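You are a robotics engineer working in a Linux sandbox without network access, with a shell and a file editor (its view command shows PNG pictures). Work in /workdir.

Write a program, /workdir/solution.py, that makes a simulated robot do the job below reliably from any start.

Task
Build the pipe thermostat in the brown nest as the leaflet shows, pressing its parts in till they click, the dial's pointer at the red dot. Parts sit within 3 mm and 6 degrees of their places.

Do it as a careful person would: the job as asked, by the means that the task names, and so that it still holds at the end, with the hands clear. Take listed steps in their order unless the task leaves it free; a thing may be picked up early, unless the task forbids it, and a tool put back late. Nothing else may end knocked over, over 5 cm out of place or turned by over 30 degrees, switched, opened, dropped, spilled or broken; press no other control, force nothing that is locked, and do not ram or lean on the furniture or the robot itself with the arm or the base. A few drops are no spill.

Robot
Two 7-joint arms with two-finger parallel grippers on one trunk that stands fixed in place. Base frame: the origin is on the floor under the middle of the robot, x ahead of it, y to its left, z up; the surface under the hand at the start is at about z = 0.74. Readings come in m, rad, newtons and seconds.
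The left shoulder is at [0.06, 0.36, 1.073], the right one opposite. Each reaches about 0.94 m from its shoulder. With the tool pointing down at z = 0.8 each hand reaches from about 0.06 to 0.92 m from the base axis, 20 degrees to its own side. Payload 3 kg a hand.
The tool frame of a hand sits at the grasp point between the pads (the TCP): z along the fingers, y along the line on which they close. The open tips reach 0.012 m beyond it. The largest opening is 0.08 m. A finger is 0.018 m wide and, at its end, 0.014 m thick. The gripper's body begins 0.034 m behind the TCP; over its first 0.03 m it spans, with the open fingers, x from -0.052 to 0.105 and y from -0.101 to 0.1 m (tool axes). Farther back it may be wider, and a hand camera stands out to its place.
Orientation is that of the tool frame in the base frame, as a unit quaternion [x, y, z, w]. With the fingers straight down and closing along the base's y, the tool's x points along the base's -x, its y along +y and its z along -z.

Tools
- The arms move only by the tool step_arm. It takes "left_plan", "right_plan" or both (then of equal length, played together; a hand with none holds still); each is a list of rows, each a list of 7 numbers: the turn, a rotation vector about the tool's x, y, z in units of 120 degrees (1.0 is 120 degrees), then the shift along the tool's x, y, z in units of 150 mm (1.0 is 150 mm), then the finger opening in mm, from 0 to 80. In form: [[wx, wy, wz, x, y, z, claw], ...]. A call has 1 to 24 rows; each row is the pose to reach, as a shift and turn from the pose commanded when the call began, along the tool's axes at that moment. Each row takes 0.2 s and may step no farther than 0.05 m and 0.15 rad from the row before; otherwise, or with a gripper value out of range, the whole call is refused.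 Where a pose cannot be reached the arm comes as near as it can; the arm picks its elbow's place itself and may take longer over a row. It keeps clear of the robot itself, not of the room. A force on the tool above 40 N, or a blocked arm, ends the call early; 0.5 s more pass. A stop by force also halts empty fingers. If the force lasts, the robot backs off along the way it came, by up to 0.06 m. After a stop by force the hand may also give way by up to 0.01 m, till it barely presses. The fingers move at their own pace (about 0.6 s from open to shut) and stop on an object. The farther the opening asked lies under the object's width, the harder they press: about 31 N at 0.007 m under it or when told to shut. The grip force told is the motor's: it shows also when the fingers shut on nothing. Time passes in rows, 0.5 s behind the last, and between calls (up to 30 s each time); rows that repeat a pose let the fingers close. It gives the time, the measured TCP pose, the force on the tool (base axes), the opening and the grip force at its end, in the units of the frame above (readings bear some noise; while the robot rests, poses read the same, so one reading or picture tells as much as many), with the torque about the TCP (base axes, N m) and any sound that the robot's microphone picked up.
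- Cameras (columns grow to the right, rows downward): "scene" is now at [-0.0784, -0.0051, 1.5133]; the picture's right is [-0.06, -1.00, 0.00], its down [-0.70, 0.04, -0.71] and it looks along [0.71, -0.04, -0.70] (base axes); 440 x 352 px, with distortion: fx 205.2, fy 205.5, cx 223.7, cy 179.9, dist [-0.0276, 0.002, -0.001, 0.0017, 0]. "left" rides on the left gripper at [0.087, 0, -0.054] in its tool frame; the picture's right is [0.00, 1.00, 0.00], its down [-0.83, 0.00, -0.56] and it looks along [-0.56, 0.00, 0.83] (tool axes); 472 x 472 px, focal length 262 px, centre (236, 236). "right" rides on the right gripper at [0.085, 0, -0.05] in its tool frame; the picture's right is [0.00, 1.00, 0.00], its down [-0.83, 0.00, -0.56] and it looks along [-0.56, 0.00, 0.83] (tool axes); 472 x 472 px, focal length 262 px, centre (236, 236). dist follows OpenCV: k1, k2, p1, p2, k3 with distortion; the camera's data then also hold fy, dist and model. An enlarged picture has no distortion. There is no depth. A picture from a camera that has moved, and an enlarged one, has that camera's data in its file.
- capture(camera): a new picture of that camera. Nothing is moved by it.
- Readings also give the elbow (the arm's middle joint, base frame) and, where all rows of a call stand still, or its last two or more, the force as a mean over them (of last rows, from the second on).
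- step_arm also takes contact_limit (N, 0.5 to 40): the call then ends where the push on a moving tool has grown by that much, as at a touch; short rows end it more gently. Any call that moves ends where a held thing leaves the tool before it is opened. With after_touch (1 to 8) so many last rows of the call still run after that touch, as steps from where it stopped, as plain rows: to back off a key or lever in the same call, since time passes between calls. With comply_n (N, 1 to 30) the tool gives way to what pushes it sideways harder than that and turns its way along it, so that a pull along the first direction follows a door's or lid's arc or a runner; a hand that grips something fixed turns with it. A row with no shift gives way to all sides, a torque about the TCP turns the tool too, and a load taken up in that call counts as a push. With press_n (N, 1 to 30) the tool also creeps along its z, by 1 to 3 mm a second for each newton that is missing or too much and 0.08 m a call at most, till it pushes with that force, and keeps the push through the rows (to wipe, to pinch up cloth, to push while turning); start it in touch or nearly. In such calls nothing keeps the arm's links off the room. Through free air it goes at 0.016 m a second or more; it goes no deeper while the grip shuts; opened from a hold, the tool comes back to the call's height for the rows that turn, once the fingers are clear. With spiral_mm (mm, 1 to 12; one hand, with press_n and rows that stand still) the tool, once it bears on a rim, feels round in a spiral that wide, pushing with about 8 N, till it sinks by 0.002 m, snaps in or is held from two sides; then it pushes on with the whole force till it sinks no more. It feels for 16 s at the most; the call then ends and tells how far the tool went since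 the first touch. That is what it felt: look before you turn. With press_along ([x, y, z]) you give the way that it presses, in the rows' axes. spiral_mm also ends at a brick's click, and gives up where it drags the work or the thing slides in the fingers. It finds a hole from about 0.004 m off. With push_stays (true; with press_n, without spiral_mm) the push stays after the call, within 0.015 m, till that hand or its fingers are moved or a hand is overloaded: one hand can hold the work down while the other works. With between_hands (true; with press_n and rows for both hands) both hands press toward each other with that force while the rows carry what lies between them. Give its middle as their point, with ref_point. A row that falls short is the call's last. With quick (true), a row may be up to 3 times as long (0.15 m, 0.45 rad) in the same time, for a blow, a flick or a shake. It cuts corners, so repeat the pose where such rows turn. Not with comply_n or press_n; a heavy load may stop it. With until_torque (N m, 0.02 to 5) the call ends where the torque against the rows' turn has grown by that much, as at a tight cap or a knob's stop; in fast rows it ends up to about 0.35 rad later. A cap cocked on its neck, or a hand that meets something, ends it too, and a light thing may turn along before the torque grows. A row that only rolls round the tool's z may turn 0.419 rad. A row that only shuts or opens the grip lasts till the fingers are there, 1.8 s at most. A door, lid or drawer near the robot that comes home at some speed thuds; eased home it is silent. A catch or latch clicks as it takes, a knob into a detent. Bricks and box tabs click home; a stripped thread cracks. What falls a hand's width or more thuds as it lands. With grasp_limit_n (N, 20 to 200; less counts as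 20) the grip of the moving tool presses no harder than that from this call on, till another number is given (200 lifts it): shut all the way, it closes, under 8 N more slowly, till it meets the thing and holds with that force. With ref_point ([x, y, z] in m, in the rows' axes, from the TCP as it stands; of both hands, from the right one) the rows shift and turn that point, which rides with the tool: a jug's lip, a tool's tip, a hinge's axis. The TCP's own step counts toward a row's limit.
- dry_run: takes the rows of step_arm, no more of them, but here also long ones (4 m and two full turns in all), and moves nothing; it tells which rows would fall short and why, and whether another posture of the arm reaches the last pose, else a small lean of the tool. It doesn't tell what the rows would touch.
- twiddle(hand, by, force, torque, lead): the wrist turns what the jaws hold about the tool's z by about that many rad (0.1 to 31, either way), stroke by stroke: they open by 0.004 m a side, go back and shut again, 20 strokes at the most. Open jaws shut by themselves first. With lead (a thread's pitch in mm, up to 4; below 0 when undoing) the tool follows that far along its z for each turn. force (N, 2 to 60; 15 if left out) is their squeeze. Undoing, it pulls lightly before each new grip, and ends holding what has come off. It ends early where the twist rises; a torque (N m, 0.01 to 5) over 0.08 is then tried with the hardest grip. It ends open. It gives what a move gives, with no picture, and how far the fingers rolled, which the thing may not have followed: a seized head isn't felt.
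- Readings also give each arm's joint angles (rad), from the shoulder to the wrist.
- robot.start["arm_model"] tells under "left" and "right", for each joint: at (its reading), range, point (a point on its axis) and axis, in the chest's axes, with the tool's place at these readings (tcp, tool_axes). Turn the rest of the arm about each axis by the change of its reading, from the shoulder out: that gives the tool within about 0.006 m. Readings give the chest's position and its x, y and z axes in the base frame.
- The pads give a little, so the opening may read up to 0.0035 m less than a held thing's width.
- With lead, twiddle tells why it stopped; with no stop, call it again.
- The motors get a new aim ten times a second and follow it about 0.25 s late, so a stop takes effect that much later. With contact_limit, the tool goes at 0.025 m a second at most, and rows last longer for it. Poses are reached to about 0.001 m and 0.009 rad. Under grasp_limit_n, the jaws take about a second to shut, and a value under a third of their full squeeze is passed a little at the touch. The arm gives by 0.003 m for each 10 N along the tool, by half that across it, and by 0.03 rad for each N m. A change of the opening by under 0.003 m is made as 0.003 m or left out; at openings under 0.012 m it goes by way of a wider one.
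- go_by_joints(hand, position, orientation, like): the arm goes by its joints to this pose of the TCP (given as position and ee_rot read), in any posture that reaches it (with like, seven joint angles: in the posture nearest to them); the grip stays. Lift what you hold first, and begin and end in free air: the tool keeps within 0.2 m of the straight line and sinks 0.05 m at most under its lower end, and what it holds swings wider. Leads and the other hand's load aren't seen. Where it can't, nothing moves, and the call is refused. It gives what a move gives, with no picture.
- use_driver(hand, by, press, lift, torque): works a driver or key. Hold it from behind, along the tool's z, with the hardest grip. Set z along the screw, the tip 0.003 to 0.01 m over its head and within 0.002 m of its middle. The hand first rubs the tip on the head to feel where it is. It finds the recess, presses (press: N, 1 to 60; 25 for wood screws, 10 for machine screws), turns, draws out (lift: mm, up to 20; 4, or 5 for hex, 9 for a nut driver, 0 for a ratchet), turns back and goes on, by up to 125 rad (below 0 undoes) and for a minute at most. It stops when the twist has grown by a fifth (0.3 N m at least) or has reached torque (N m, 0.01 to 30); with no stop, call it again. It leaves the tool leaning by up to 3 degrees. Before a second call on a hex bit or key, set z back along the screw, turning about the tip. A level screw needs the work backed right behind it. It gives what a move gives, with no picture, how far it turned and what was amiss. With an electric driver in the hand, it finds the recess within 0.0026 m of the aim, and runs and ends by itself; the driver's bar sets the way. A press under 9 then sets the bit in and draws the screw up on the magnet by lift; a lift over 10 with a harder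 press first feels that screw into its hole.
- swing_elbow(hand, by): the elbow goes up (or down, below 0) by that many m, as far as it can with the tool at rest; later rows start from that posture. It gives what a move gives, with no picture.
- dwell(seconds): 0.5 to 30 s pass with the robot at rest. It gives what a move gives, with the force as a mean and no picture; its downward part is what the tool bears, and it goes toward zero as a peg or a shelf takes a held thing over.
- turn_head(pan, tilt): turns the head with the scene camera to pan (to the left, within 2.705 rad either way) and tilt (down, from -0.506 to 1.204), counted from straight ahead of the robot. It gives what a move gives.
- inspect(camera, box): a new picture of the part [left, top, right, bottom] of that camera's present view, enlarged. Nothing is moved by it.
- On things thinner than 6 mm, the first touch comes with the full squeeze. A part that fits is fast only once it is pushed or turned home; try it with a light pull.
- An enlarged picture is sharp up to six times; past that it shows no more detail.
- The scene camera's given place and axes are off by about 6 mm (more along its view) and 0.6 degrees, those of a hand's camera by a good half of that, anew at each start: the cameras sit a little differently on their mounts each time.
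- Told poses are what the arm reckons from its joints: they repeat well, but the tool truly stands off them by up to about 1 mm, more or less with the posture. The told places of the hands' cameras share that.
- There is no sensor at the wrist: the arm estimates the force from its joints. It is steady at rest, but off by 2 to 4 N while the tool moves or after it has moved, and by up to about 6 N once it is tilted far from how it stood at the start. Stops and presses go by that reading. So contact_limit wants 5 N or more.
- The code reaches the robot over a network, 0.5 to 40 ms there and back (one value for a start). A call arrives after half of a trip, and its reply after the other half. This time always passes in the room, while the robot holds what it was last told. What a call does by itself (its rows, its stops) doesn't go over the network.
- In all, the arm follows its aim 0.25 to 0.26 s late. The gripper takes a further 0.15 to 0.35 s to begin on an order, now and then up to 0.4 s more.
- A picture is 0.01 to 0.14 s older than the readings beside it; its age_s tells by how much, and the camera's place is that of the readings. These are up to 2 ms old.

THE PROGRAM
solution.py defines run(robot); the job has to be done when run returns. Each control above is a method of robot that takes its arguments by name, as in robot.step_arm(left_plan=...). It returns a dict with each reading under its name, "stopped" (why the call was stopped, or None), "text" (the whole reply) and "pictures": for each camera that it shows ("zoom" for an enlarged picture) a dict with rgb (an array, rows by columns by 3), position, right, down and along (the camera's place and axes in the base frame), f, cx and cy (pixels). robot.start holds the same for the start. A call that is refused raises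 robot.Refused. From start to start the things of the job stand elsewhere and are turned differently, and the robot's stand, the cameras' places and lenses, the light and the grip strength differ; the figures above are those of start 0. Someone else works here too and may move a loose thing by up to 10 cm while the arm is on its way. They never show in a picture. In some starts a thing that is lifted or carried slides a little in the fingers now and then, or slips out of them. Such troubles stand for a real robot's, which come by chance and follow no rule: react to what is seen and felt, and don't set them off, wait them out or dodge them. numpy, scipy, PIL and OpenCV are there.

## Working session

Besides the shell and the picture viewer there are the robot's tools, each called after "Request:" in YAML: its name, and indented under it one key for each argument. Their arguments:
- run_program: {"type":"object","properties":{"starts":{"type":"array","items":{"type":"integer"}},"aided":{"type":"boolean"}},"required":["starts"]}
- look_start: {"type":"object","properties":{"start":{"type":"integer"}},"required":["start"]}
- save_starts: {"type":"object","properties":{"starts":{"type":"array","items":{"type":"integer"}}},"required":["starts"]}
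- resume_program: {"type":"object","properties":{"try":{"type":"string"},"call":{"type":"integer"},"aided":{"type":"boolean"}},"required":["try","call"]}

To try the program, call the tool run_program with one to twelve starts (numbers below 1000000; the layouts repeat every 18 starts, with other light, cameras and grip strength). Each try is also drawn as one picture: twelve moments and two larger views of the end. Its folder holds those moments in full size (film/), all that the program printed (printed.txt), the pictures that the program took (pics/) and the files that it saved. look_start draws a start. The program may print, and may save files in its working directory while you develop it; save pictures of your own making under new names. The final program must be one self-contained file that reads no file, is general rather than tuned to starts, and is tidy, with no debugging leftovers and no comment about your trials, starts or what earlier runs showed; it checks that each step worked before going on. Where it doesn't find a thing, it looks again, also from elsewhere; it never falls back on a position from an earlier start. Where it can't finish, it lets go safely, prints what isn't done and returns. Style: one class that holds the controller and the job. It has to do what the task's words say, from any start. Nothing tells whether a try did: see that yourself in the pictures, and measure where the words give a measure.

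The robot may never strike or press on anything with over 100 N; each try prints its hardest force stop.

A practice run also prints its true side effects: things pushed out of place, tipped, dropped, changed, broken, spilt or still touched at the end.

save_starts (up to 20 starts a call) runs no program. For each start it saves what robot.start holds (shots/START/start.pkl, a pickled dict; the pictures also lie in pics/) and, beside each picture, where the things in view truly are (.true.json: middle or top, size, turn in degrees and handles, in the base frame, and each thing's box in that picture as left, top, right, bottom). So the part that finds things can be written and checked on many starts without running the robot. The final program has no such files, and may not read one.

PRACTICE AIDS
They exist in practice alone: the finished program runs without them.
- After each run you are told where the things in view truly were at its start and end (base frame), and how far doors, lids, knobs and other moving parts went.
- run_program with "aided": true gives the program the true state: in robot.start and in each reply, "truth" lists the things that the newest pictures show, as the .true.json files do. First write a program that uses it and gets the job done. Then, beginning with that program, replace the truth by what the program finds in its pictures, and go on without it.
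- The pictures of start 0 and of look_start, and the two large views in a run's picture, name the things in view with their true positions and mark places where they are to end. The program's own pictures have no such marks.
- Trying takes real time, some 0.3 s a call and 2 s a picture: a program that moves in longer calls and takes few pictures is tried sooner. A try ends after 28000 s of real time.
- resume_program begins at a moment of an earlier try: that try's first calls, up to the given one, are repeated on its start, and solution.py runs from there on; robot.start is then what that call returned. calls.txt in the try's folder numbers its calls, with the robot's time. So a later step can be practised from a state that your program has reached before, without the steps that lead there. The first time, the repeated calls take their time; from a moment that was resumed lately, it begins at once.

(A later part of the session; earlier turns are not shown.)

```bash
cd /workdir; ls; wc -l src/*.py; ls dev; cat dev/build.py; cat dev/exp6.py dev/resume.py dev/exp4.py dev/proxy.py
```

```text
dev
grid.py
kin0.py
lib0.py
mont.py
ortho.py
pics
runs
shots
solution.py
src
src_v1
src_v2
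start0
view
  281 src/a_geom.py
  156 src/a_parts.py
   52 src/b_init.py
  144 src/c_vision.py
  137 src/d_arm.py
   89 src/e_world.py
  196 src/f_survey.py
  150 src/g_plan.py
  289 src/h_job.py
 1494 total
all.pkl
build.py
dims.pkl
dims.py
ed.py
exp1.py
exp2.py
exp3.py
exp4.py
exp5.py
exp6.py
fit_all.py
fit_pad.py
init.pkl
init.py
lg.sh
lib.py
mounts.pkl
orth.py
p1.py
p2.py
p3.py
padfit.py
padfit2.py
pm.py
pm2.py
proxy.py
pv.py
rect.py
resume.py
show.py
show2.py
sumr.py
t_block.py
t_block2.py
t_cal.py
t_cal2.py
t_cal3.py
t_col.py
t_cov.py
t_grips.py
t_ik.py
t_leaf.py
t_plan.py
t_rough.py
t_scan.py
t_slid.py
t_trav.py
import sys,os
W='/workdir/'
names=sorted(f for f in os.listdir(W+'src') if f.endswith('.py'))
out=''
for n in names:
    out+=('\n\n' if n=='b_init.py' else '\n' if n>'b_init.py' else '')+open(W+'src/'+n).read()
for e in sys.argv[1:]:
    if e=='final': out+='\n\ndef run(robot):\n    ThermostatBuilder(robot).build()\n'
    else: out+=open(W+'dev/'+e+'.py').read()
compile(out,'s','exec'); open(W+'solution.py','w').write(out); print(len(out.split('\n')),'lines')
def run(robot): go_on(robot,'022_start41/world051.pkl',('base shell','left'),'base shell')
class Resumed:
    def __init__(s,robot,w):
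        s._r=robot; s.Refused=robot.Refused; s.start={**w['start'],**{k:v for k,v in robot.start.items() if k!='pictures'},'pictures':w['start']['pictures'],'arm_model':w['start']['arm_model']}
    def __getattr__(s,n): return getattr(s._r,n)
def restored(robot,path,cls):
    w=pickle.load(open('/workdir/runs/'+path,'rb'))
    robot=Proxy(Resumed(robot,w)); robot.note=lambda *a: print('##',*a,file=robot.f,flush=True); s=cls(robot)
    for p,pl in zip((s.nest,s.leaflet,*s.parts),w['places']): p.place=pl; p.support=0.9
    for p,h in zip(s.parts,w['home']): p.home=h
    s.ground=cv2.imdecode(w['ground'],0); s.front=w['front']; s.lens=w['lens']; s.frame=w['frame']; s.record=w.get('record'); s.chart()
    s.opening={h:s.width(h) for h in HANDS}
    return s
def go_on(robot,path,lost=None,stop=None,cls=Dev):
    s=restored(robot,path,cls); t=time.time(); rec=s.record
    try:
        if lost:
            part=next(p for p in s.parts if p.name==lost[0]); part.place=None; s.load=Record(part=part,hand=lost[1]); s.opening[lost[1]]=0; s.chart(); s.note_loss()
            s.survey([part],part.near)
        for p in s.parts:
            if not p.home and not s.install(p) or p.name==stop: break
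    except Exception: print(traceback.format_exc()[-900:])
    print('home',''.join(str(int(p.home)) for p in s.parts),'%.0fs'%(time.time()-t))
import traceback, copy
def six(t): return np.round(twist(t)*[1000,1000,1000,57.3,57.3,57.3],2).tolist()
class Dev(ThermostatBuilder):
    k=0; tag=''
    def nm(s,form):
        return next((p.name for p in (s.nest,s.leaflet,*s.parts) if p.form is form),'fingers')
    def fit(s,form,place,views,axes,spread,others=(),reaches=(2.5, 1.5, 0.8, 0.5, 0.5),prior=None):
        r=ThermostatBuilder.fit(s,form,place,views,axes,spread,others,reaches,prior)
        if s.tag and spread is not SLID and spread is not SPUN:
            f=pose(moved(place,form.middle),axes); name=f'fit{s.robot.n:03d}_{s.k}'; s.k+=1
            s.robot.note(name,s.tag,s.nm(form),'s%.2f n%d'%(r.support,r.seen),six(inverse(f)@r.place@inverse(place)@f))
            pickle.dump(dict(tag=s.tag,name=s.nm(form),place=place,view=views[0],axes=axes,spread=spread,others=[(s.nm(o),p) for o,p in others],widths={h:s.width(h) for h in HANDS},tools={h:s.tool(h) for h in HANDS},found=r),open(name+'.pkl','wb'))
        elif s.tag and spread is SLID: s.slid.append(r.support)
        return r
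    def refit_load(s):
        s.slid=[]; before=s.load.pose if s.load else None
        r=ThermostatBuilder.refit_load(s)
        if s.load and s.holding() and not s.load.move.rough and (s.slid or not r): s.robot.note('slid?',r,'best %.2f'%max(s.slid,default=0),None if before is None else six(s.load.pose@inverse(before)))
        return r
    def recognise(s,sought,view,where,radius,others,enough=1.0):
        tag,s.tag=s.tag,''
        r=ThermostatBuilder.recognise(s,sought,view,where,radius,others,enough); s.tag=tag
        s.robot.note('rec',sought.name,np.round(where,3),round(radius,3),'%.2f'%r.support); return r
    def calibrate(s,hand):
        r=ThermostatBuilder.calibrate(s,hand); s.robot.note('calibrate',hand,r,six(s.lens[hand].on_tool)); return r
    def plan(s,part,*a,**k):
        pickle.dump(dict(places=[p.place for p in (s.nest,s.leaflet,*s.parts)],home=[p.home for p in s.parts],ground=cv2.imencode('.png',s.ground)[1],front=s.front,start={k:v for k,v in s.robot.start.items() if k!='truth'},lens=s.lens,frame=s.frame,part=part.name,record=s.record),open(f'world{s.robot.n:03d}.pkl','wb'))
        m=ThermostatBuilder.plan(s,part,*a,**k)
        if m is None: s.robot.note('plan',part.name,'NONE',k); return m
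        t=part.place@m.grip
        s.robot.note('plan',part.name,m.hand,'w%.0f tilt %.0f yaw %.0f'%(m.width*1000,np.degrees(np.arctan2(t[2,0],-t[2,2])),np.degrees(np.arctan2(-t[0,1],t[1,1]))),'ROUGH' if m.rough else 'bench' if m.ends[0].remaining else 'seat',k); return m
    def travel(s,hand,target,*a,**k):
        r=ThermostatBuilder.travel(s,hand,target,*a,**k)
        if not r: s.robot.note('TRAVEL FAILED',hand,six(target))
        return r
    def survey(s,*a,**k):
        r=ThermostatBuilder.survey(s,*a,**k); s.robot.note('survey',r,[p.name for p in a[0] if p.place is None]); return r
    def fit_fallen(s,part,views,where,radius):
        t=time.time(); r=ThermostatBuilder.fit_fallen(s,part,views,where,radius)
        name=f'hunt{s.robot.n:03d}'; pickle.dump(dict(name=part.name,views=views,where=where,radius=radius,places=[p.place for p in (s.nest,s.leaflet,*s.parts)],found=r),open(name+'.pkl','wb'))
        s.robot.note(name,part.name,np.round(where,3),round(radius,3),len(views),'e%.0f'%r.evidence,*(['s%.2f n%d'%(r.support,r.seen),np.round(moved(r.place,part.form.middle),3),'up',np.round(r.place[2,:3],2)] if r.evidence else []),'%.0fs'%(time.time()-t)); return r
    def watch_nest(s,hand,grid=None):
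        r=ThermostatBuilder.watch_nest(s,hand,grid)
        if grid is not None: pickle.dump((s.record,r),open(f'diff{s.robot.n:03d}.pkl','wb'))
        return r
    def changes(s):
        r=ThermostatBuilder.changes(s); s.robot.note('changes',[(np.round(w,3).tolist(),round(q,3)) for w,q in r],'strays',[(np.round(w[:2],3).tolist(),round(q,3)) for w,q in s.strays]); return r
    def adjust(s,part,move):
        s.robot.note('ADJUST',part.name); return ThermostatBuilder.adjust(s,part,move)
    def press_home(s,place):
        hand,part=s.load.hand,s.load.part
        r=ThermostatBuilder.press_home(s,place)
        s.robot.note('pressed',part.name,r,'click' if s.clicked else 'NOCLICK','part in frame',six(inverse(s.seat(part))@s.tool(hand)@s.load.pose)); return r
    def destination(s):
        e=ThermostatBuilder.destination(s); s.robot.note('dest',None if e is None else 'seat' if not e.remaining else np.round(e.place[:3,3],3)); return e
def tagged(name):
    g=getattr(Dev,name)
    def f(s,*a,**k):
        tag,s.tag=s.tag,name
        try: return g(s,*a,**k)
        finally: s.tag=tag
    setattr(Dev,name,f)
for n in ('look_again','refit_load','refit_work','check'): tagged(n)
def run(robot):
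    robot=Proxy(robot); robot.note=lambda *a: print('##',*a,file=robot.f,flush=True); s=Dev(robot); t=time.time()
    try: s.build()
    except Exception: print(traceback.format_exc()[-900:])
    print('home',''.join(str(int(p.home)) for p in s.parts),'%.0fs'%(time.time()-t))


# ---- development only
import pickle, time, sys
from PIL import Image
class Proxy:
    def __init__(s, robot):
        s._r=robot; s.start=robot.start; s.Refused=robot.Refused; s.n=0; s.f=open('log.txt','w'); s.truth={}
        s._t(robot.start)
    def _t(s,r):
        for t in r.get('truth') or []: s.truth[t['name']]=t
    def note(s,*a):
        print(*a); print('##',*a,file=s.f,flush=True)
    def __getattr__(s,name):
        def call(**kw):
            s.n+=1
            short={k:(('%d rows last %s'%(len(v),np.round(np.array(v[-1])*[120,120,120,150,150,150,1],1).tolist())) if k.endswith('plan') else np.round(v,3).tolist() if isinstance(v,list) else v) for k,v in kw.items()}
            try: r=getattr(s._r,name)(**kw)
            except s.Refused as e:
                print(s.n,name,short,'REFUSED',e,file=s.f,flush=True); s.n-=1; raise
            s._t(r)
            h=kw.get('hand') or ('left' if 'left_plan' in kw else 'right' if 'right_plan' in kw else None)
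            extra=[l for l in r['text'].split('\n') if not l.startswith(('time','left_','right_','chest','head pan','left joints','right joints','stops so','truth'))]
            print(s.n,name,short,'' if h is None or 'time' not in r else '-> t%.1f %s F%s w%.1f g%.0f'%(r['time'],np.round(np.array(r[h+'_position'])*1000,1).tolist(),r[h+'_ft_force'],r[h+'_gripper_width']*1000,r[h+'_finger_force']),'' if name=='inspect' else ' | '.join(extra),file=s.f,flush=True)
            return r
        return call
def keep(view,name):
    pickle.dump(view,open(name+'.pkl','wb')); Image.fromarray(view.rgb).save(name+'.png')
```

```bash
cd /workdir; cat src/a_geom.py src/a_parts.py src/b_init.py
```

```text
"""Builds the pipe thermostat in its nest.

Every part is known by its shape.  The hand cameras fit these shapes to what they see, a planner
picks grips that the arms can reach, and each part is pressed home and checked before the next.
Lengths are in metres, except in the shapes and grips, which are given in millimetres.
"""
from itertools import product
from types import SimpleNamespace as Record

import cv2
import numpy as np
from scipy.spatial.transform import Rotation

MM = 0.001
DEG = np.pi / 180
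X, Y, Z = np.eye(3)
HANDS = ("left", "right")
SIDES = (-1, 1)
TABLE_Z = 0.74
MAP_CORNER, MAP_SIZE = np.array([0.2, -0.8]), (1100, 1600)  # the map of the bench has cells of 1 mm
UNSEEN, BEHIND, CLUTTER, BARE = range(4)  # what the pictures tell of a cell
COLOURS = {"table": (110, 150, 130), "black": (42, 43, 47), "white": (195, 198, 192), "brown": (88, 62, 50),
           "nest": (140, 88, 62), "orange": (200, 112, 52), "brass": (150, 132, 50), "red": (180, 60, 60),
           "steel": (135, 145, 148)}


# ---------------------------------------------------------------------------------- poses

def pose(shift=(0, 0, 0), turn=(0, 0, 0)):
    """The 4 x 4 pose with this shift and this rotation vector or matrix."""
    result = np.eye(4)
    turn = np.array(turn, float)
    result[:3, :3] = turn if turn.ndim == 2 else Rotation.from_rotvec(turn).as_matrix()
    result[:3, 3] = shift
    return result


def inverse(t):
    return pose(-t[:3, :3].T @ t[:3, 3], t[:3, :3].T)


def moved(t, points):
    return np.asarray(points) @ t[:3, :3].T + t[:3, 3]


def carried(poses, points):
    """The points as each of many poses carries them."""
    return points @ poses[:, :3, :3].transpose(0, 2, 1) + poses[:, None, :3, 3]


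def raised(t, height):
    return pose(Z * height) @ t


def twist(t):
    """Shift and rotation vector of a pose, as six numbers."""
    return np.r_[t[:3, 3], Rotation.from_matrix(t[:3, :3]).as_rotvec()]


def close(first, second, distance, angle):
    apart = twist(inverse(first) @ second)
    return np.linalg.norm(apart[:3]) < distance and np.linalg.norm(apart[3:]) < angle


def unit(vectors):
    return vectors / (np.linalg.norm(vectors, axis=-1, keepdims=True) + 1e-12)


# --------------------------------------------------------------------------------- shapes

def loft(rings, colour, rounding=0.0):
    """A convex body through rings of corners: its corners, face planes and edges."""
    rings = np.array(rings, float) * MM
    count, size = rings.shape[:2]
    corners = rings.reshape(-1, 3)
    index = np.arange(count * size).reshape(count, size)
    faces = [index[0], index[-1]] + [index[[k, k, k + 1, k + 1], [i, (i + 1) % size, (i + 1) % size, i]]
                                     for k in range(count - 1) for i in range(size)]
    planes, sides = [], {}
    for face in faces:
        ring = corners[face] - corners[face].mean(0)
        normal = np.cross(ring, np.roll(ring, -1, 0)).sum(0)
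        normal /= np.linalg.norm(normal) * np.sign(normal @ (corners[face].mean(0) - corners.mean(0)))
        planes.append(np.r_[normal, -normal @ corners[face].mean(0)])
        for a, b in zip(face, np.roll(face, -1)):
            sides.setdefault((min(a, b), max(a, b)), []).append(normal)
    edges = [(corners[a], corners[b], *normals) for (a, b), normals in sides.items()]
    return Record(corners=corners, planes=np.array(planes), edges=edges, colour=colour, under=None,
                  rounding=rounding * MM)


def decal(outline, normal, colour, under):
    """A flat patch of one colour on a face of another."""
    corners = np.array(outline, float) * MM
    edges = [(a, b, normal, unit(np.cross(b - a, normal)) * np.sign(np.cross(b - a, normal) @ (a - corners.mean(0))))
             for a, b in zip(corners, np.roll(corners, -1, 0))]
    return Record(corners=corners, planes=None, edges=edges, colour=colour, under=under, rounding=0.0)


def screen(body):
    """A body that hides things, but whose own edges are not looked for."""
    body.edges = []
    return body


def rectangle(a0, a1, b0, b1, level, axis=2, radius=0.0):
    """Outline across an axis; a and b are the other two axes in their order."""
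    outline = np.array([(a1, b1), (a0, b1), (a0, b0), (a1, b0)], float)
    if radius:
        angles = (np.arange(4)[:, None] + np.linspace(0, 1, 4)) * np.pi / 2
        centres = outline - radius * np.sign(outline - outline.mean(0))
        outline = (centres[:, None] + radius * np.stack([np.cos(angles), np.sin(angles)], -1)).reshape(-1, 2)
    return np.insert(outline, axis, level, axis=1)


def circle(a, b, radius, level, axis=2, sides=24):
    angles = np.arange(sides) * 2 * np.pi / sides
    return np.insert(np.c_[a + radius * np.cos(angles), b + radius * np.sin(angles)], axis, level, axis=1)


def box(x0, x1, y0, y1, z0, z1, colour, rounding=0.0, radius=0.0):
    return loft([rectangle(x0, x1, y0, y1, z, 2, radius) for z in (z0, z1)], colour, rounding)


def lathe(profile, colour, a=0.0, b=0.0, axis=2):
    return loft([circle(a, b, radius, level, axis) for radius, level in profile], colour)


def rail(axis, start, end, profile, colour):
    """A bar along x or y with a cross-section of (sideways, height) corners."""
    return loft([np.insert(np.array(profile, float), axis, level, axis=1) for level in (start, end)], colour)


def fence(x, half_x, half_y, thick, z0, z1, bevel, colour, gap=0.0, outward=False):
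    """Four bevelled walls round a pocket; the wall at +x may have a gap."""
    def section(inner, side):
        inside, outside = inner, inner + side * thick
        if outward:
            inside, outside, side = outside, inside, -side
        return [(inside, z0), (outside, z0), (outside, z1), (inside + side * bevel, z1), (inside, z1 - bevel)]

    wide = half_y + thick
    ends = [(-wide, -gap), (gap, wide)] if gap else [(-wide, wide)]
    return ([rail(0, x - half_x, x + half_x, section(side * half_y, side), colour) for side in SIDES]
            + [rail(1, -wide, wide, section(x - half_x, -1), colour)]
            + [rail(1, a, b, section(x + half_x, 1), colour) for a, b in ends])


def depth_in(body, points):
    """How deep each point lies in a convex body; below zero outside it."""
    return -(points @ body.planes[:, :3].T + body.planes[:, 3]).max(-1)


def shape(pieces, spacing, backdrop="table"):
    """Joins bodies and decals into one shape with sample points along the edges that lie bare."""
    names = list(COLOURS)
    bodies = [piece for piece in pieces if piece.planes is not None]
    table = []
    for piece in pieces:
        rows = []
        for a, b, first, second in piece.edges:
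            count = max(1, int(np.linalg.norm(b - a) / (spacing * MM) + 0.41))
            tail = [*unit(b - a), *first, *second, piece.rounding, names.index(piece.colour),
                    names.index(piece.under) if piece.under else -1]
            rows += [[*(a + (b - a) * (k + 0.5) / count), *tail] for k in range(count)]
        rows = np.reshape(rows, (-1, 15))
        for body in bodies:
            if piece.under is None and body is not piece and body.colour == piece.colour:
                for out, back in ((slice(6, 9), slice(9, 12)), (slice(9, 12), slice(6, 9))):
                    aside = unit(rows[:, back] - rows[:, out] * (rows[:, out] * rows[:, back]).sum(1, keepdims=True))
                    rows = rows[depth_in(body, rows[:, :3] + 0.02 * MM * (rows[:, out] - 4 * aside)) < 0]
        table.append(rows)
    rows = np.vstack(table)
    corners = np.vstack([body.corners for body in bodies])
    return Record(points=rows[:, :3], along=rows[:, 3:6], first=rows[:, 6:9], second=rows[:, 9:12],
                  rounding=rows[:, 12], colour=rows[:, 13].astype(int), under=rows[:, 14].astype(int),
                  bodies=bodies, planes=np.vstack([body.planes for body in bodies]),
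                  starts=np.cumsum([0] + [len(body.planes) for body in bodies[:-1]]),
                  body_colours=np.array([names.index(body.colour) for body in bodies]),
                  backdrop=names.index(backdrop), corners=corners, low=corners.min(0), high=corners.max(0),
                  middle=(corners.min(0) + corners.max(0)) / 2,
                  radius=np.linalg.norm(np.ptp(corners, axis=0)) / 2)


def cast(things, eye, targets):
    """Distance from the eye to the first body on the ray through each target, and that body's colour."""
    rays = unit(targets - eye)
    depth, colour = np.full(len(rays), np.inf), np.zeros(len(rays), int)
    for form, place in things:
        near = np.flatnonzero(np.linalg.norm(np.cross(rays, moved(place, form.middle) - eye), axis=1) < form.radius)
        offset = (moved(inverse(place), eye) @ form.planes[:, :3].T + form.planes[:, 3])[None]
        slope = rays[near] @ place[:3, :3] @ form.planes[:, :3].T
        slope[np.abs(slope) < 1e-9] = 1e-9
        crossing = -offset / slope
        enter = np.maximum.reduceat(np.where(slope < 0, crossing, -np.inf), form.starts, axis=1)
        leave = np.minimum.reduceat(np.where(slope > 0, crossing, np.inf), form.starts, axis=1)
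        enter[(enter > leave) | (enter < 0)] = np.inf
        nearer = enter.min(1) < depth[near]
        depth[near[nearer]], colour[near[nearer]] = enter.min(1)[nearer], form.body_colours[enter.argmin(1)][nearer]
    return depth, colour


def project(view, points):
    local = moved(inverse(view.pose), points)
    return view.centre + view.f * local[..., :2] / np.maximum(local[..., 2:], 1e-3)


def on_level(view, pixels, z):
    """Where the rays through these pixels meet the level z."""
    rays = np.insert((np.asarray(pixels, float) - view.centre) / view.f, 2, 1.0, axis=-1) @ view.pose[:3, :3].T
    return view.pose[:3, 3] + rays * (z - view.pose[2, 3]) / np.minimum(rays[..., 2:], -1e-3)


def silhouette(things, view, margin=0):
    """The pixels that these things cover in a view."""
    mask = np.zeros(view.rgb.shape[:2], np.uint8)
    for form, place in things:
        for body in form.bodies:
            pixels = np.clip(project(view, moved(place, body.corners)), -2e4, 2e4)
            cv2.fillConvexPoly(mask, cv2.convexHull(np.round(pixels).astype(np.int32)), 1)
    return widened(mask, margin) > 0


def widened(image, radius):
    return cv2.dilate(image, cv2.getStructuringElement(cv2.MORPH_ELLIPSE, (2 * int(radius) + 1,) * 2))


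def map_grid():
    return np.moveaxis(np.mgrid[:MAP_SIZE[0], :MAP_SIZE[1]], 0, -1) * MM + MAP_CORNER


def cells(points):
    """The cells of the bench's map that these points lie over."""
    index = np.clip(((points[..., :2] - MAP_CORNER) / MM + 0.5).astype(np.int32), 0, np.array(MAP_SIZE) - 1)
    return index[..., 0], index[..., 1]


def resting(form, turn, where, yaw):
    """The pose of a shape that lies on the bench, turned so, with its middle over a point."""
    place = pose(turn=Z * yaw) @ pose(turn=turn)
    middle = moved(place, form.middle)
    return pose([where[0] - middle[0], where[1] - middle[1], TABLE_Z - moved(place, form.corners)[:, 2].min()]) @ place


def tumbles(form, where):
    """Poses of a shape with its middle at a point, turned every way in steps of some 15 degrees."""
    angles = [(yaw * DEG, np.arccos(1 - (k + 0.5) / 70), 2.4 * k) for k in range(140) for yaw in range(0, 360, 15)]
    return [pose(where, turn) @ pose(-form.middle) for turn in Rotation.from_euler("ZYZ", angles).as_matrix()]


def patches(mask):
    """The connected patches of a mask that are more than specks, the largest first."""
    _, labels, stats, _ = cv2.connectedComponentsWithStats(
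        cv2.morphologyEx(mask.astype(np.uint8), cv2.MORPH_OPEN, np.ones((3, 3))))
    return [labels == k for k in 1 + np.argsort(-stats[1:, 4]) if stats[k, 4] >= 25]


def extent(points):
    """The middle of some points, and how far they spread from it."""
    where = (points.min(0) + points.max(0)) / 2
    return where, np.linalg.norm(points - where, axis=1).max()


def sampled(view, points):
    """The colours that a view shows at a table of points."""
    return cv2.remap(view.rgb, project(view, points).astype(np.float32), None, cv2.INTER_LINEAR,
                     borderMode=cv2.BORDER_REPLICATE)


def tones(rgb):
    """Brightness, redness and yellowness on a log scale, so that steps do not depend on the light."""
    r, g, b = np.moveaxis(np.log(np.asarray(rgb, np.float32) + 18), -1, 0)
    return np.stack([(r + g + b) / 3, 2.5 * (r - g), 1.2 * (g - b)], -1)


def shades(tone):
    """Sorts tones, taken relative to the table's, into table (0), dark (1), light (2) and brown (3)."""
    return np.select([tone[..., 1] < 0.25, tone[..., 1] > 0.9, tone[..., 0] > 0], [0, 3, 2], 1)


TONES = tones(list(COLOURS.values()))


# ------------------------------------------------------------------------------ the things

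def nest_shape():
    screws = [decal(circle(81 * a, 45 * b, 3.95, 10.4, sides=12), Z, "steel", "nest") for a in SIDES for b in SIDES]
    return shape([box(-87.7, 87.7, -51.8, 51.8, 0, 10, "nest", 0.8), *screws,
                  *fence(0, 56.4, 26.4, 6.1, 10, 16, 2, "nest", 11)], 2.0)


def leaflet_shape():
    return shape([box(0, 5, -210, 210, z, z + 9.9, "white") for z in np.arange(30) * 9.9], 6.0)


def base_shape():
    def flank(z):
        return np.vstack([rectangle(-56, 56, -26, 26, z, 2, 3.8)[:8], [(-56, 19.7, z), (56, 19.7, z)]])

    return shape([box(-56, 56, -26, 26, 0, 4, "black", radius=3.8), box(55, 66, -10, 10, 0, 9, "black", 0.8),
                  *[loft([flank(z) * (1, side, 1) for z in (4, 9)], "black") for side in SIDES],
                  *[box(49.7 * side, 56 * side, -19.7, 19.7, 4, 9, "black") for side in SIDES],
                  *fence(0, 49.7, 19.7, 3, 9, 16, 1.2, "black", 7.2, outward=True),
                  *fence(-26, 20.3, 14.3, 2.8, 4, 10, 1.5, "black", 4.4), *fence(32, 9.3, 15.3, 2.8, 4, 10, 1.5, "black"),
                  lathe([(8.9, 4), (8.9, 12)], "black", 10),
                  decal(rectangle(-42.1, -9.9, -10.1, 10.1, 4.1), Z, "orange", "black")], 1.5)


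def switch_shape():
    tabs = [decal(rectangle(4.7 * side, 11 * side, 11, 19, 20.2, 0), X, "brass", "brown") for side in SIDES]
    return shape([box(-20, 20, -14, 14, 0, 22, "brown", 1), box(19, 24, -3.9, 3.9, 0, 8, "brown", 0.5), *tabs,
                  box(-18, 18, 7, 12.6, 22, 23, "steel"), box(3, 18, -12.6, -7, 22, 23, "orange"),
                  lathe([(6, 22), (6, 25.1), (5.1, 26)], "brass"), lathe([(2.8, 26), (2.8, 41), (1.9, 42)], "brass")], 0.8)


def terminal_shape():
    marks = []
    for side in SIDES:
        for y in (-10, 0, 10):
            marks += [decal(rectangle(y - 2.65, y + 2.65, 9.7, 15, 9.05 * side, 0), side * X, "black", "white"),
                      decal(circle(4.6 * side, y, 2.8, 22.3, sides=12), Z, "brass", "white")]
    return shape([box(-9, 9, -15, 15, 0, 22, "white", 0.8), *marks], 0.8)


def pilot_shape():
    return shape([lathe([(4.95, 0), (6.05, 1.1), (6.05, 28)], "white"),
                  lathe([(6.05, 28), (6.05, 34.15), (3.9, 36.6)], "orange")], 0.8)


def grommet_shape():
    return shape([*[box(2 * side, 5.2 * side, -10, 10, 0, 18.8, "black", 1) for side in SIDES],
                  box(-2, 2, -6.7, 6.7, 0, 17.7, "black"), lathe([(7.85, 5.2), (5.3, 14)], "black", 0, 8.4, 0)], 0.7)


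def cover_shape():
    return shape([box(-56, 56, -26, 26, 0, 28, "white", radius=3.8), decal(circle(-26, 0, 4.9, 28), Z, "black", "white"),
                  decal(circle(10, 0, 6.9, 28), Z, "black", "white"),
                  decal(circle(-26, 21, 2.4, 28, sides=12), Z, "red", "white")], 1.5)


def dial_shape():
    return shape([lathe([(15.75, 0), (15.75, 14.05), (14.8, 15.25)], "black"),
                  decal(rectangle(-1.26, 1.26, 1.9, 14.65, 15.35), Z, "white", "black")], 0.7)


def finger_shape(opening):
    """The two grooved pads and the fingers behind them, in the tool's frame."""
    tip = [(4.43 + 4.35 * np.cos(a), 7.37 + 4.35 * np.sin(a)) for a in np.linspace(0, np.pi / 2, 4)]
    outline = [(8.78, -5.8), *tip, *[(-x, z) for x, z in tip[::-1]], (-8.78, -5.8)]

    def ring(corners, y, mirror=1):
        return np.insert(np.array(corners) * (mirror, 1), 1, side * (opening / MM / 2 + y), axis=1)

    def quarters(groove):
        return ([(8.78, 3 + groove), *tip, (groove, 11.72), (groove, 3 + groove)],
                [(8.78, 3 - groove), (8.78, -5.8), (groove, -5.8), (groove, 3 - groove)])

    def band(z, inner, outer, half):
        return rectangle(-half, half, side * (opening / MM / 2 + inner), side * (opening / MM / 2 + outer), z)

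    pieces = []
    for side in SIDES:
        pieces += [loft([ring(face, 0, mirror), ring(foot, 1.54, mirror)], "black")
                   for face, foot in zip(quarters(2.2), quarters(0)) for mirror in SIDES]
        pieces += [loft([ring(outline, 1.54), ring(outline, 9.5)], "black"),
                   screen(loft([ring(outline, 9.5), ring(outline, 14.3)], "steel")),
                   screen(loft([band(-5.8, 8.5, 16, 8.8), band(-24, 17, 28, 10.5)], "black")),
                   screen(loft([band(-24, 8, 28, 10.5), band(-36, 0, 28, 10.5)], "steel"))]
    return shape(pieces, 0.7, backdrop="steel")


def hand_points(width, gap):
    """Points over the hand that opens by a gap on each side of a width: fine on the fingers, coarse on its body."""
    def block(xs, ys, zs):
        return np.stack(np.meshgrid(xs, ys, zs), -1).reshape(-1, 3)

    tip = [(8.8, z) for z in (-6, -3, 0, 3, 6)] + [(8.6, 8.8), (7.5, 10.6), (5.5, 11.8), (3, 12), (1, 12)]
    finger = [(x * side, y, z) for x, z in tip for side in SIDES for y in np.linspace(0.8, 14.3 + gap, 7)]
    for z, inner, outer in ((-9, 9, 18), (-13, 11, 21), (-18, 13, 24), (-24, 8, 28), (-30, 2, 28)):
        finger += list(block((-10.5, -3.5, 3.5, 10.5), np.linspace(inner, outer + gap, 4), z))
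    finger = np.array(finger) + Y * width / 2
    across = np.linspace(-102, 102, 21)
    body = [block((-22, -11, 0, 11, 22), across, -34), block((-29, 29), across, (-50, -70, -95)),
            block((-14, 0, 14), (-102, 102), (-50, -70, -95)), block((-52, -42, -32), (-18, -6, 6, 18), (-45, -60, -90)),
            *[block(x, (-21, -10, 0, 10, 21), z) for x, z in ((94, -48.6), (86, -54), (78, -59), (102, -61), (111, -74),
                                                               (95, -90), (64, -66), (50, -66), (38, -66))]]
    return Record(fine=np.vstack([finger, finger * (1, -1, 1)]) * MM, coarse=np.vstack(body) * MM)


def grips_of(form, holds, gap):
    """All tool poses on a part for its holds: closing axis, width, middle, how far back the pads may sit, a cost."""
    angles = (np.arange(4)[:, None] * 90 + [-35, -30, -25, -20, -10, 0, 10, 20, 25, 30, 35, 45]).ravel() * DEG
    groups = []
    for axis, width, middle, backs, *extra in holds:
        points, poses, costs = hand_points(width, gap), [], []
        own = np.vstack([points.fine, points.coarse])
        start = unit(np.cross(axis, Z if abs(axis[2]) < 0.5 else X))
        for angle in angles:
            way = Rotation.from_rotvec(axis * angle).apply(start)
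            for side in SIDES:
                for back in backs:
                    poses.append(pose((np.array(middle) - way * (back + 3)) * MM,
                                      np.c_[np.cross(side * axis, way), side * axis, way]))
                    costs.append(0.03 * back + sum(extra))
        poses = np.array(poses)
        cloud = carried(poses, own)
        free = np.all([depth_in(body, cloud).max(1) < -0.3 * MM for body in form.bodies], axis=0)
        groups.append(Record(width=width * MM, opening=(width + 2 * gap) * MM, points=points, poses=poses[free],
                             costs=np.array(costs)[free]))
    return groups


def thing(name, form, ups, seat=(0, 0, 0), holds=(), symmetry=1, gap=3):
    """A thing of the job; ups are its own axes that can point up when it lies on the bench."""
    return Record(name=name, form=form, seat=pose(np.array(seat) * MM), grips=grips_of(form, holds, gap),
                  rests=[Rotation.align_vectors([Z], [up])[0].as_matrix() for up in ups],
                  alike=np.array([pose(turn=Z * 2 * np.pi * k / symmetry) for k in range(symmetry)]),
                  place=None, near=None, support=0.0, clicked=False, presses=0, home=False)


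def part_list():
    """The parts in the leaflet's order, with their seats in the nest's frame."""
    spokes = [np.array([np.cos(a), np.sin(a), 0]) for a in np.arange(12) * 15 * DEG]
    near, deep = range(0, 7, 2), range(2, 13, 2)
    return [
        thing("base shell", base_shape(), [Z], (0, 0, 10), [(Y, 45.4, (0, 0, 18.2), (1.6, 2.3, 3))], gap=6),
        thing("switch", switch_shape(), [Y, Z, -Y, X], (-26, 0, 14),
              [(Y, 28, (0, 0, 12), deep), (X, 40, (0, 0, 14), deep), (X, 44, (2, 0, 6), near, 0.2),
               (Z, 22, (-15.8, 0, 11), near, 0.2), (X, 40, (0, 0, 19.5), (4, 6), 0.8)]),
        thing("terminal block", terminal_shape(), [X, Z, Y, -Z], (32, 0, 14),
              [(Y, 30, (0, 0, 11), deep), (X, 18, (0, 0, 11), range(2, 15, 2)), (Z, 22, (0, 0, 11), deep)], 2),
        thing("pilot light", pilot_shape(), [X, Z], (10, 0, 14),
              [(Y, 12, (0, 0, 22), deep), (Z, 36.6, (0, 0, 18.3), (4, 5, 6, 7))], 24),
        thing("grommet", grommet_shape(), [Z, X, Y, -Y, -Z], (51.2, 0, 19),
              [(Y, 20, (0, 0, 9.4), deep), (X, 19.2, (4.4, 0, 8.4), near), (Z, 18.8, (0, 0, 9.4), near)]),
        thing("cover", cover_shape(), [Z], (0, 0, 19), [(Y, 52, (0, 0, 16), deep)]),
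        thing("dial", dial_shape(), [Z], (-26, 0, 47.5), [(axis, 31.4, (0, 0, 8), (2, 4, 6)) for axis in spokes])]
STRETCHED = 0.6
OUTLOOKS = [("right", 0.69, 0.0, 1.03, 0), ("right", 0.69, -0.3, 1.03, 0), ("left", 0.69, 0.3, 1.03, 0),
            ("left", 0.74, 0.14, 1.04, 0), ("right", 0.74, -0.16, 1.04, 0), ("right", 0.66, -0.42, 1.0, -30),
            ("left", 0.62, 0.0, 0.94, 0), ("left", 0.66, 0.34, 0.98, 20)]
WALL_FROM_NEST = 0.555
FARTHEST = 0.97  # no hand reaches a part farther ahead
HOVER, LOW, ENTRY = 0.05, 0.021, 0.011
BENCH_CARE, SEAT_CARE = 0.3, 3.0  # the cost of a tilted tool
LYING = (0.005, 0.005, 0.001, 0.004, 0.004, 0.2)
HELD = (0.002, 0.0005, 0.001, 0.01, 0.08, 0.015)
SLID = (0.005, 0.0005, 0.005, 0.02, 0.25, 0.03)
FIXED = (0.002, 0.002, 0.001, 0.004, 0.004, 0.02)
NESTED = (0.0004, 0.0004, 0.0001, 0.001, 0.001, 0.004)
SEATED = (0.001, 0.001, 0.001, 0.02, 0.02, 0.1)
SPUN = (0.0003, 0.0003, 0.0003, 0.002, 0.002, 0.3)
SLIDES = [(0.88, 0.06, (-4, 0, 4), (-1, 4), (-12, 0, 12)),
          (0.6, 0.3, range(-15, 16, 5), range(-5, 21, 5), range(-60, 61, 15))]
FALLEN = (0.01, 0.01, 0.01, 0.3, 0.3, 0.3)


def upright(yaw=0.0, tilt=0.0):
    """A tool pointing down; at yaw 0 its camera is on the robot's side, and a tilt raises the camera."""
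    return pose(turn=Z * yaw) @ pose(turn=Y * (np.pi + tilt))


class ThermostatBuilder:
    def __init__(self, robot):
        self.robot = robot
        self.state = dict(robot.start)
        self.aim = {hand: self.tool(hand) for hand in HANDS}
        self.opening = {hand: 0.08 for hand in HANDS}
        self.shoulder = {hand: np.array(robot.start["arm_model"][hand]["point"][0][:2]) for hand in HANDS}
        self.lens = {}
        for hand in HANDS:
            picture = robot.start["pictures"][hand]
            axes = Rotation.from_matrix(np.c_[picture["right"], picture["down"], picture["along"]]).as_matrix()
            self.lens[hand] = Record(on_tool=inverse(self.tool(hand)) @ pose(picture["position"], axes), f=picture["f"],
                                     centre=np.array([picture["cx"], picture["cy"]]) - 0.5, size=len(picture["rgb"]))

        self.nest = thing("nest", nest_shape(), [Z])
        self.leaflet = thing("leaflet", leaflet_shape(), [np.array([-np.sin(27 * DEG), 0, np.cos(27 * DEG)])])
        self.parts = part_list()
        self.base, *_, self.cover, self.dial = self.parts
        self.frame = None  # the pose of what is being built; it has a little play in the nest
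        self.front = None
        self.ground = np.full(MAP_SIZE, UNSEEN, np.uint8)
        self.clutter_height = 0.03
        self.strays = []  # patches on the bench that are no known thing
        self.record = None  # how the nest looked before the present part
        self.load = None
        self.clicked = False
        self.chart()
```

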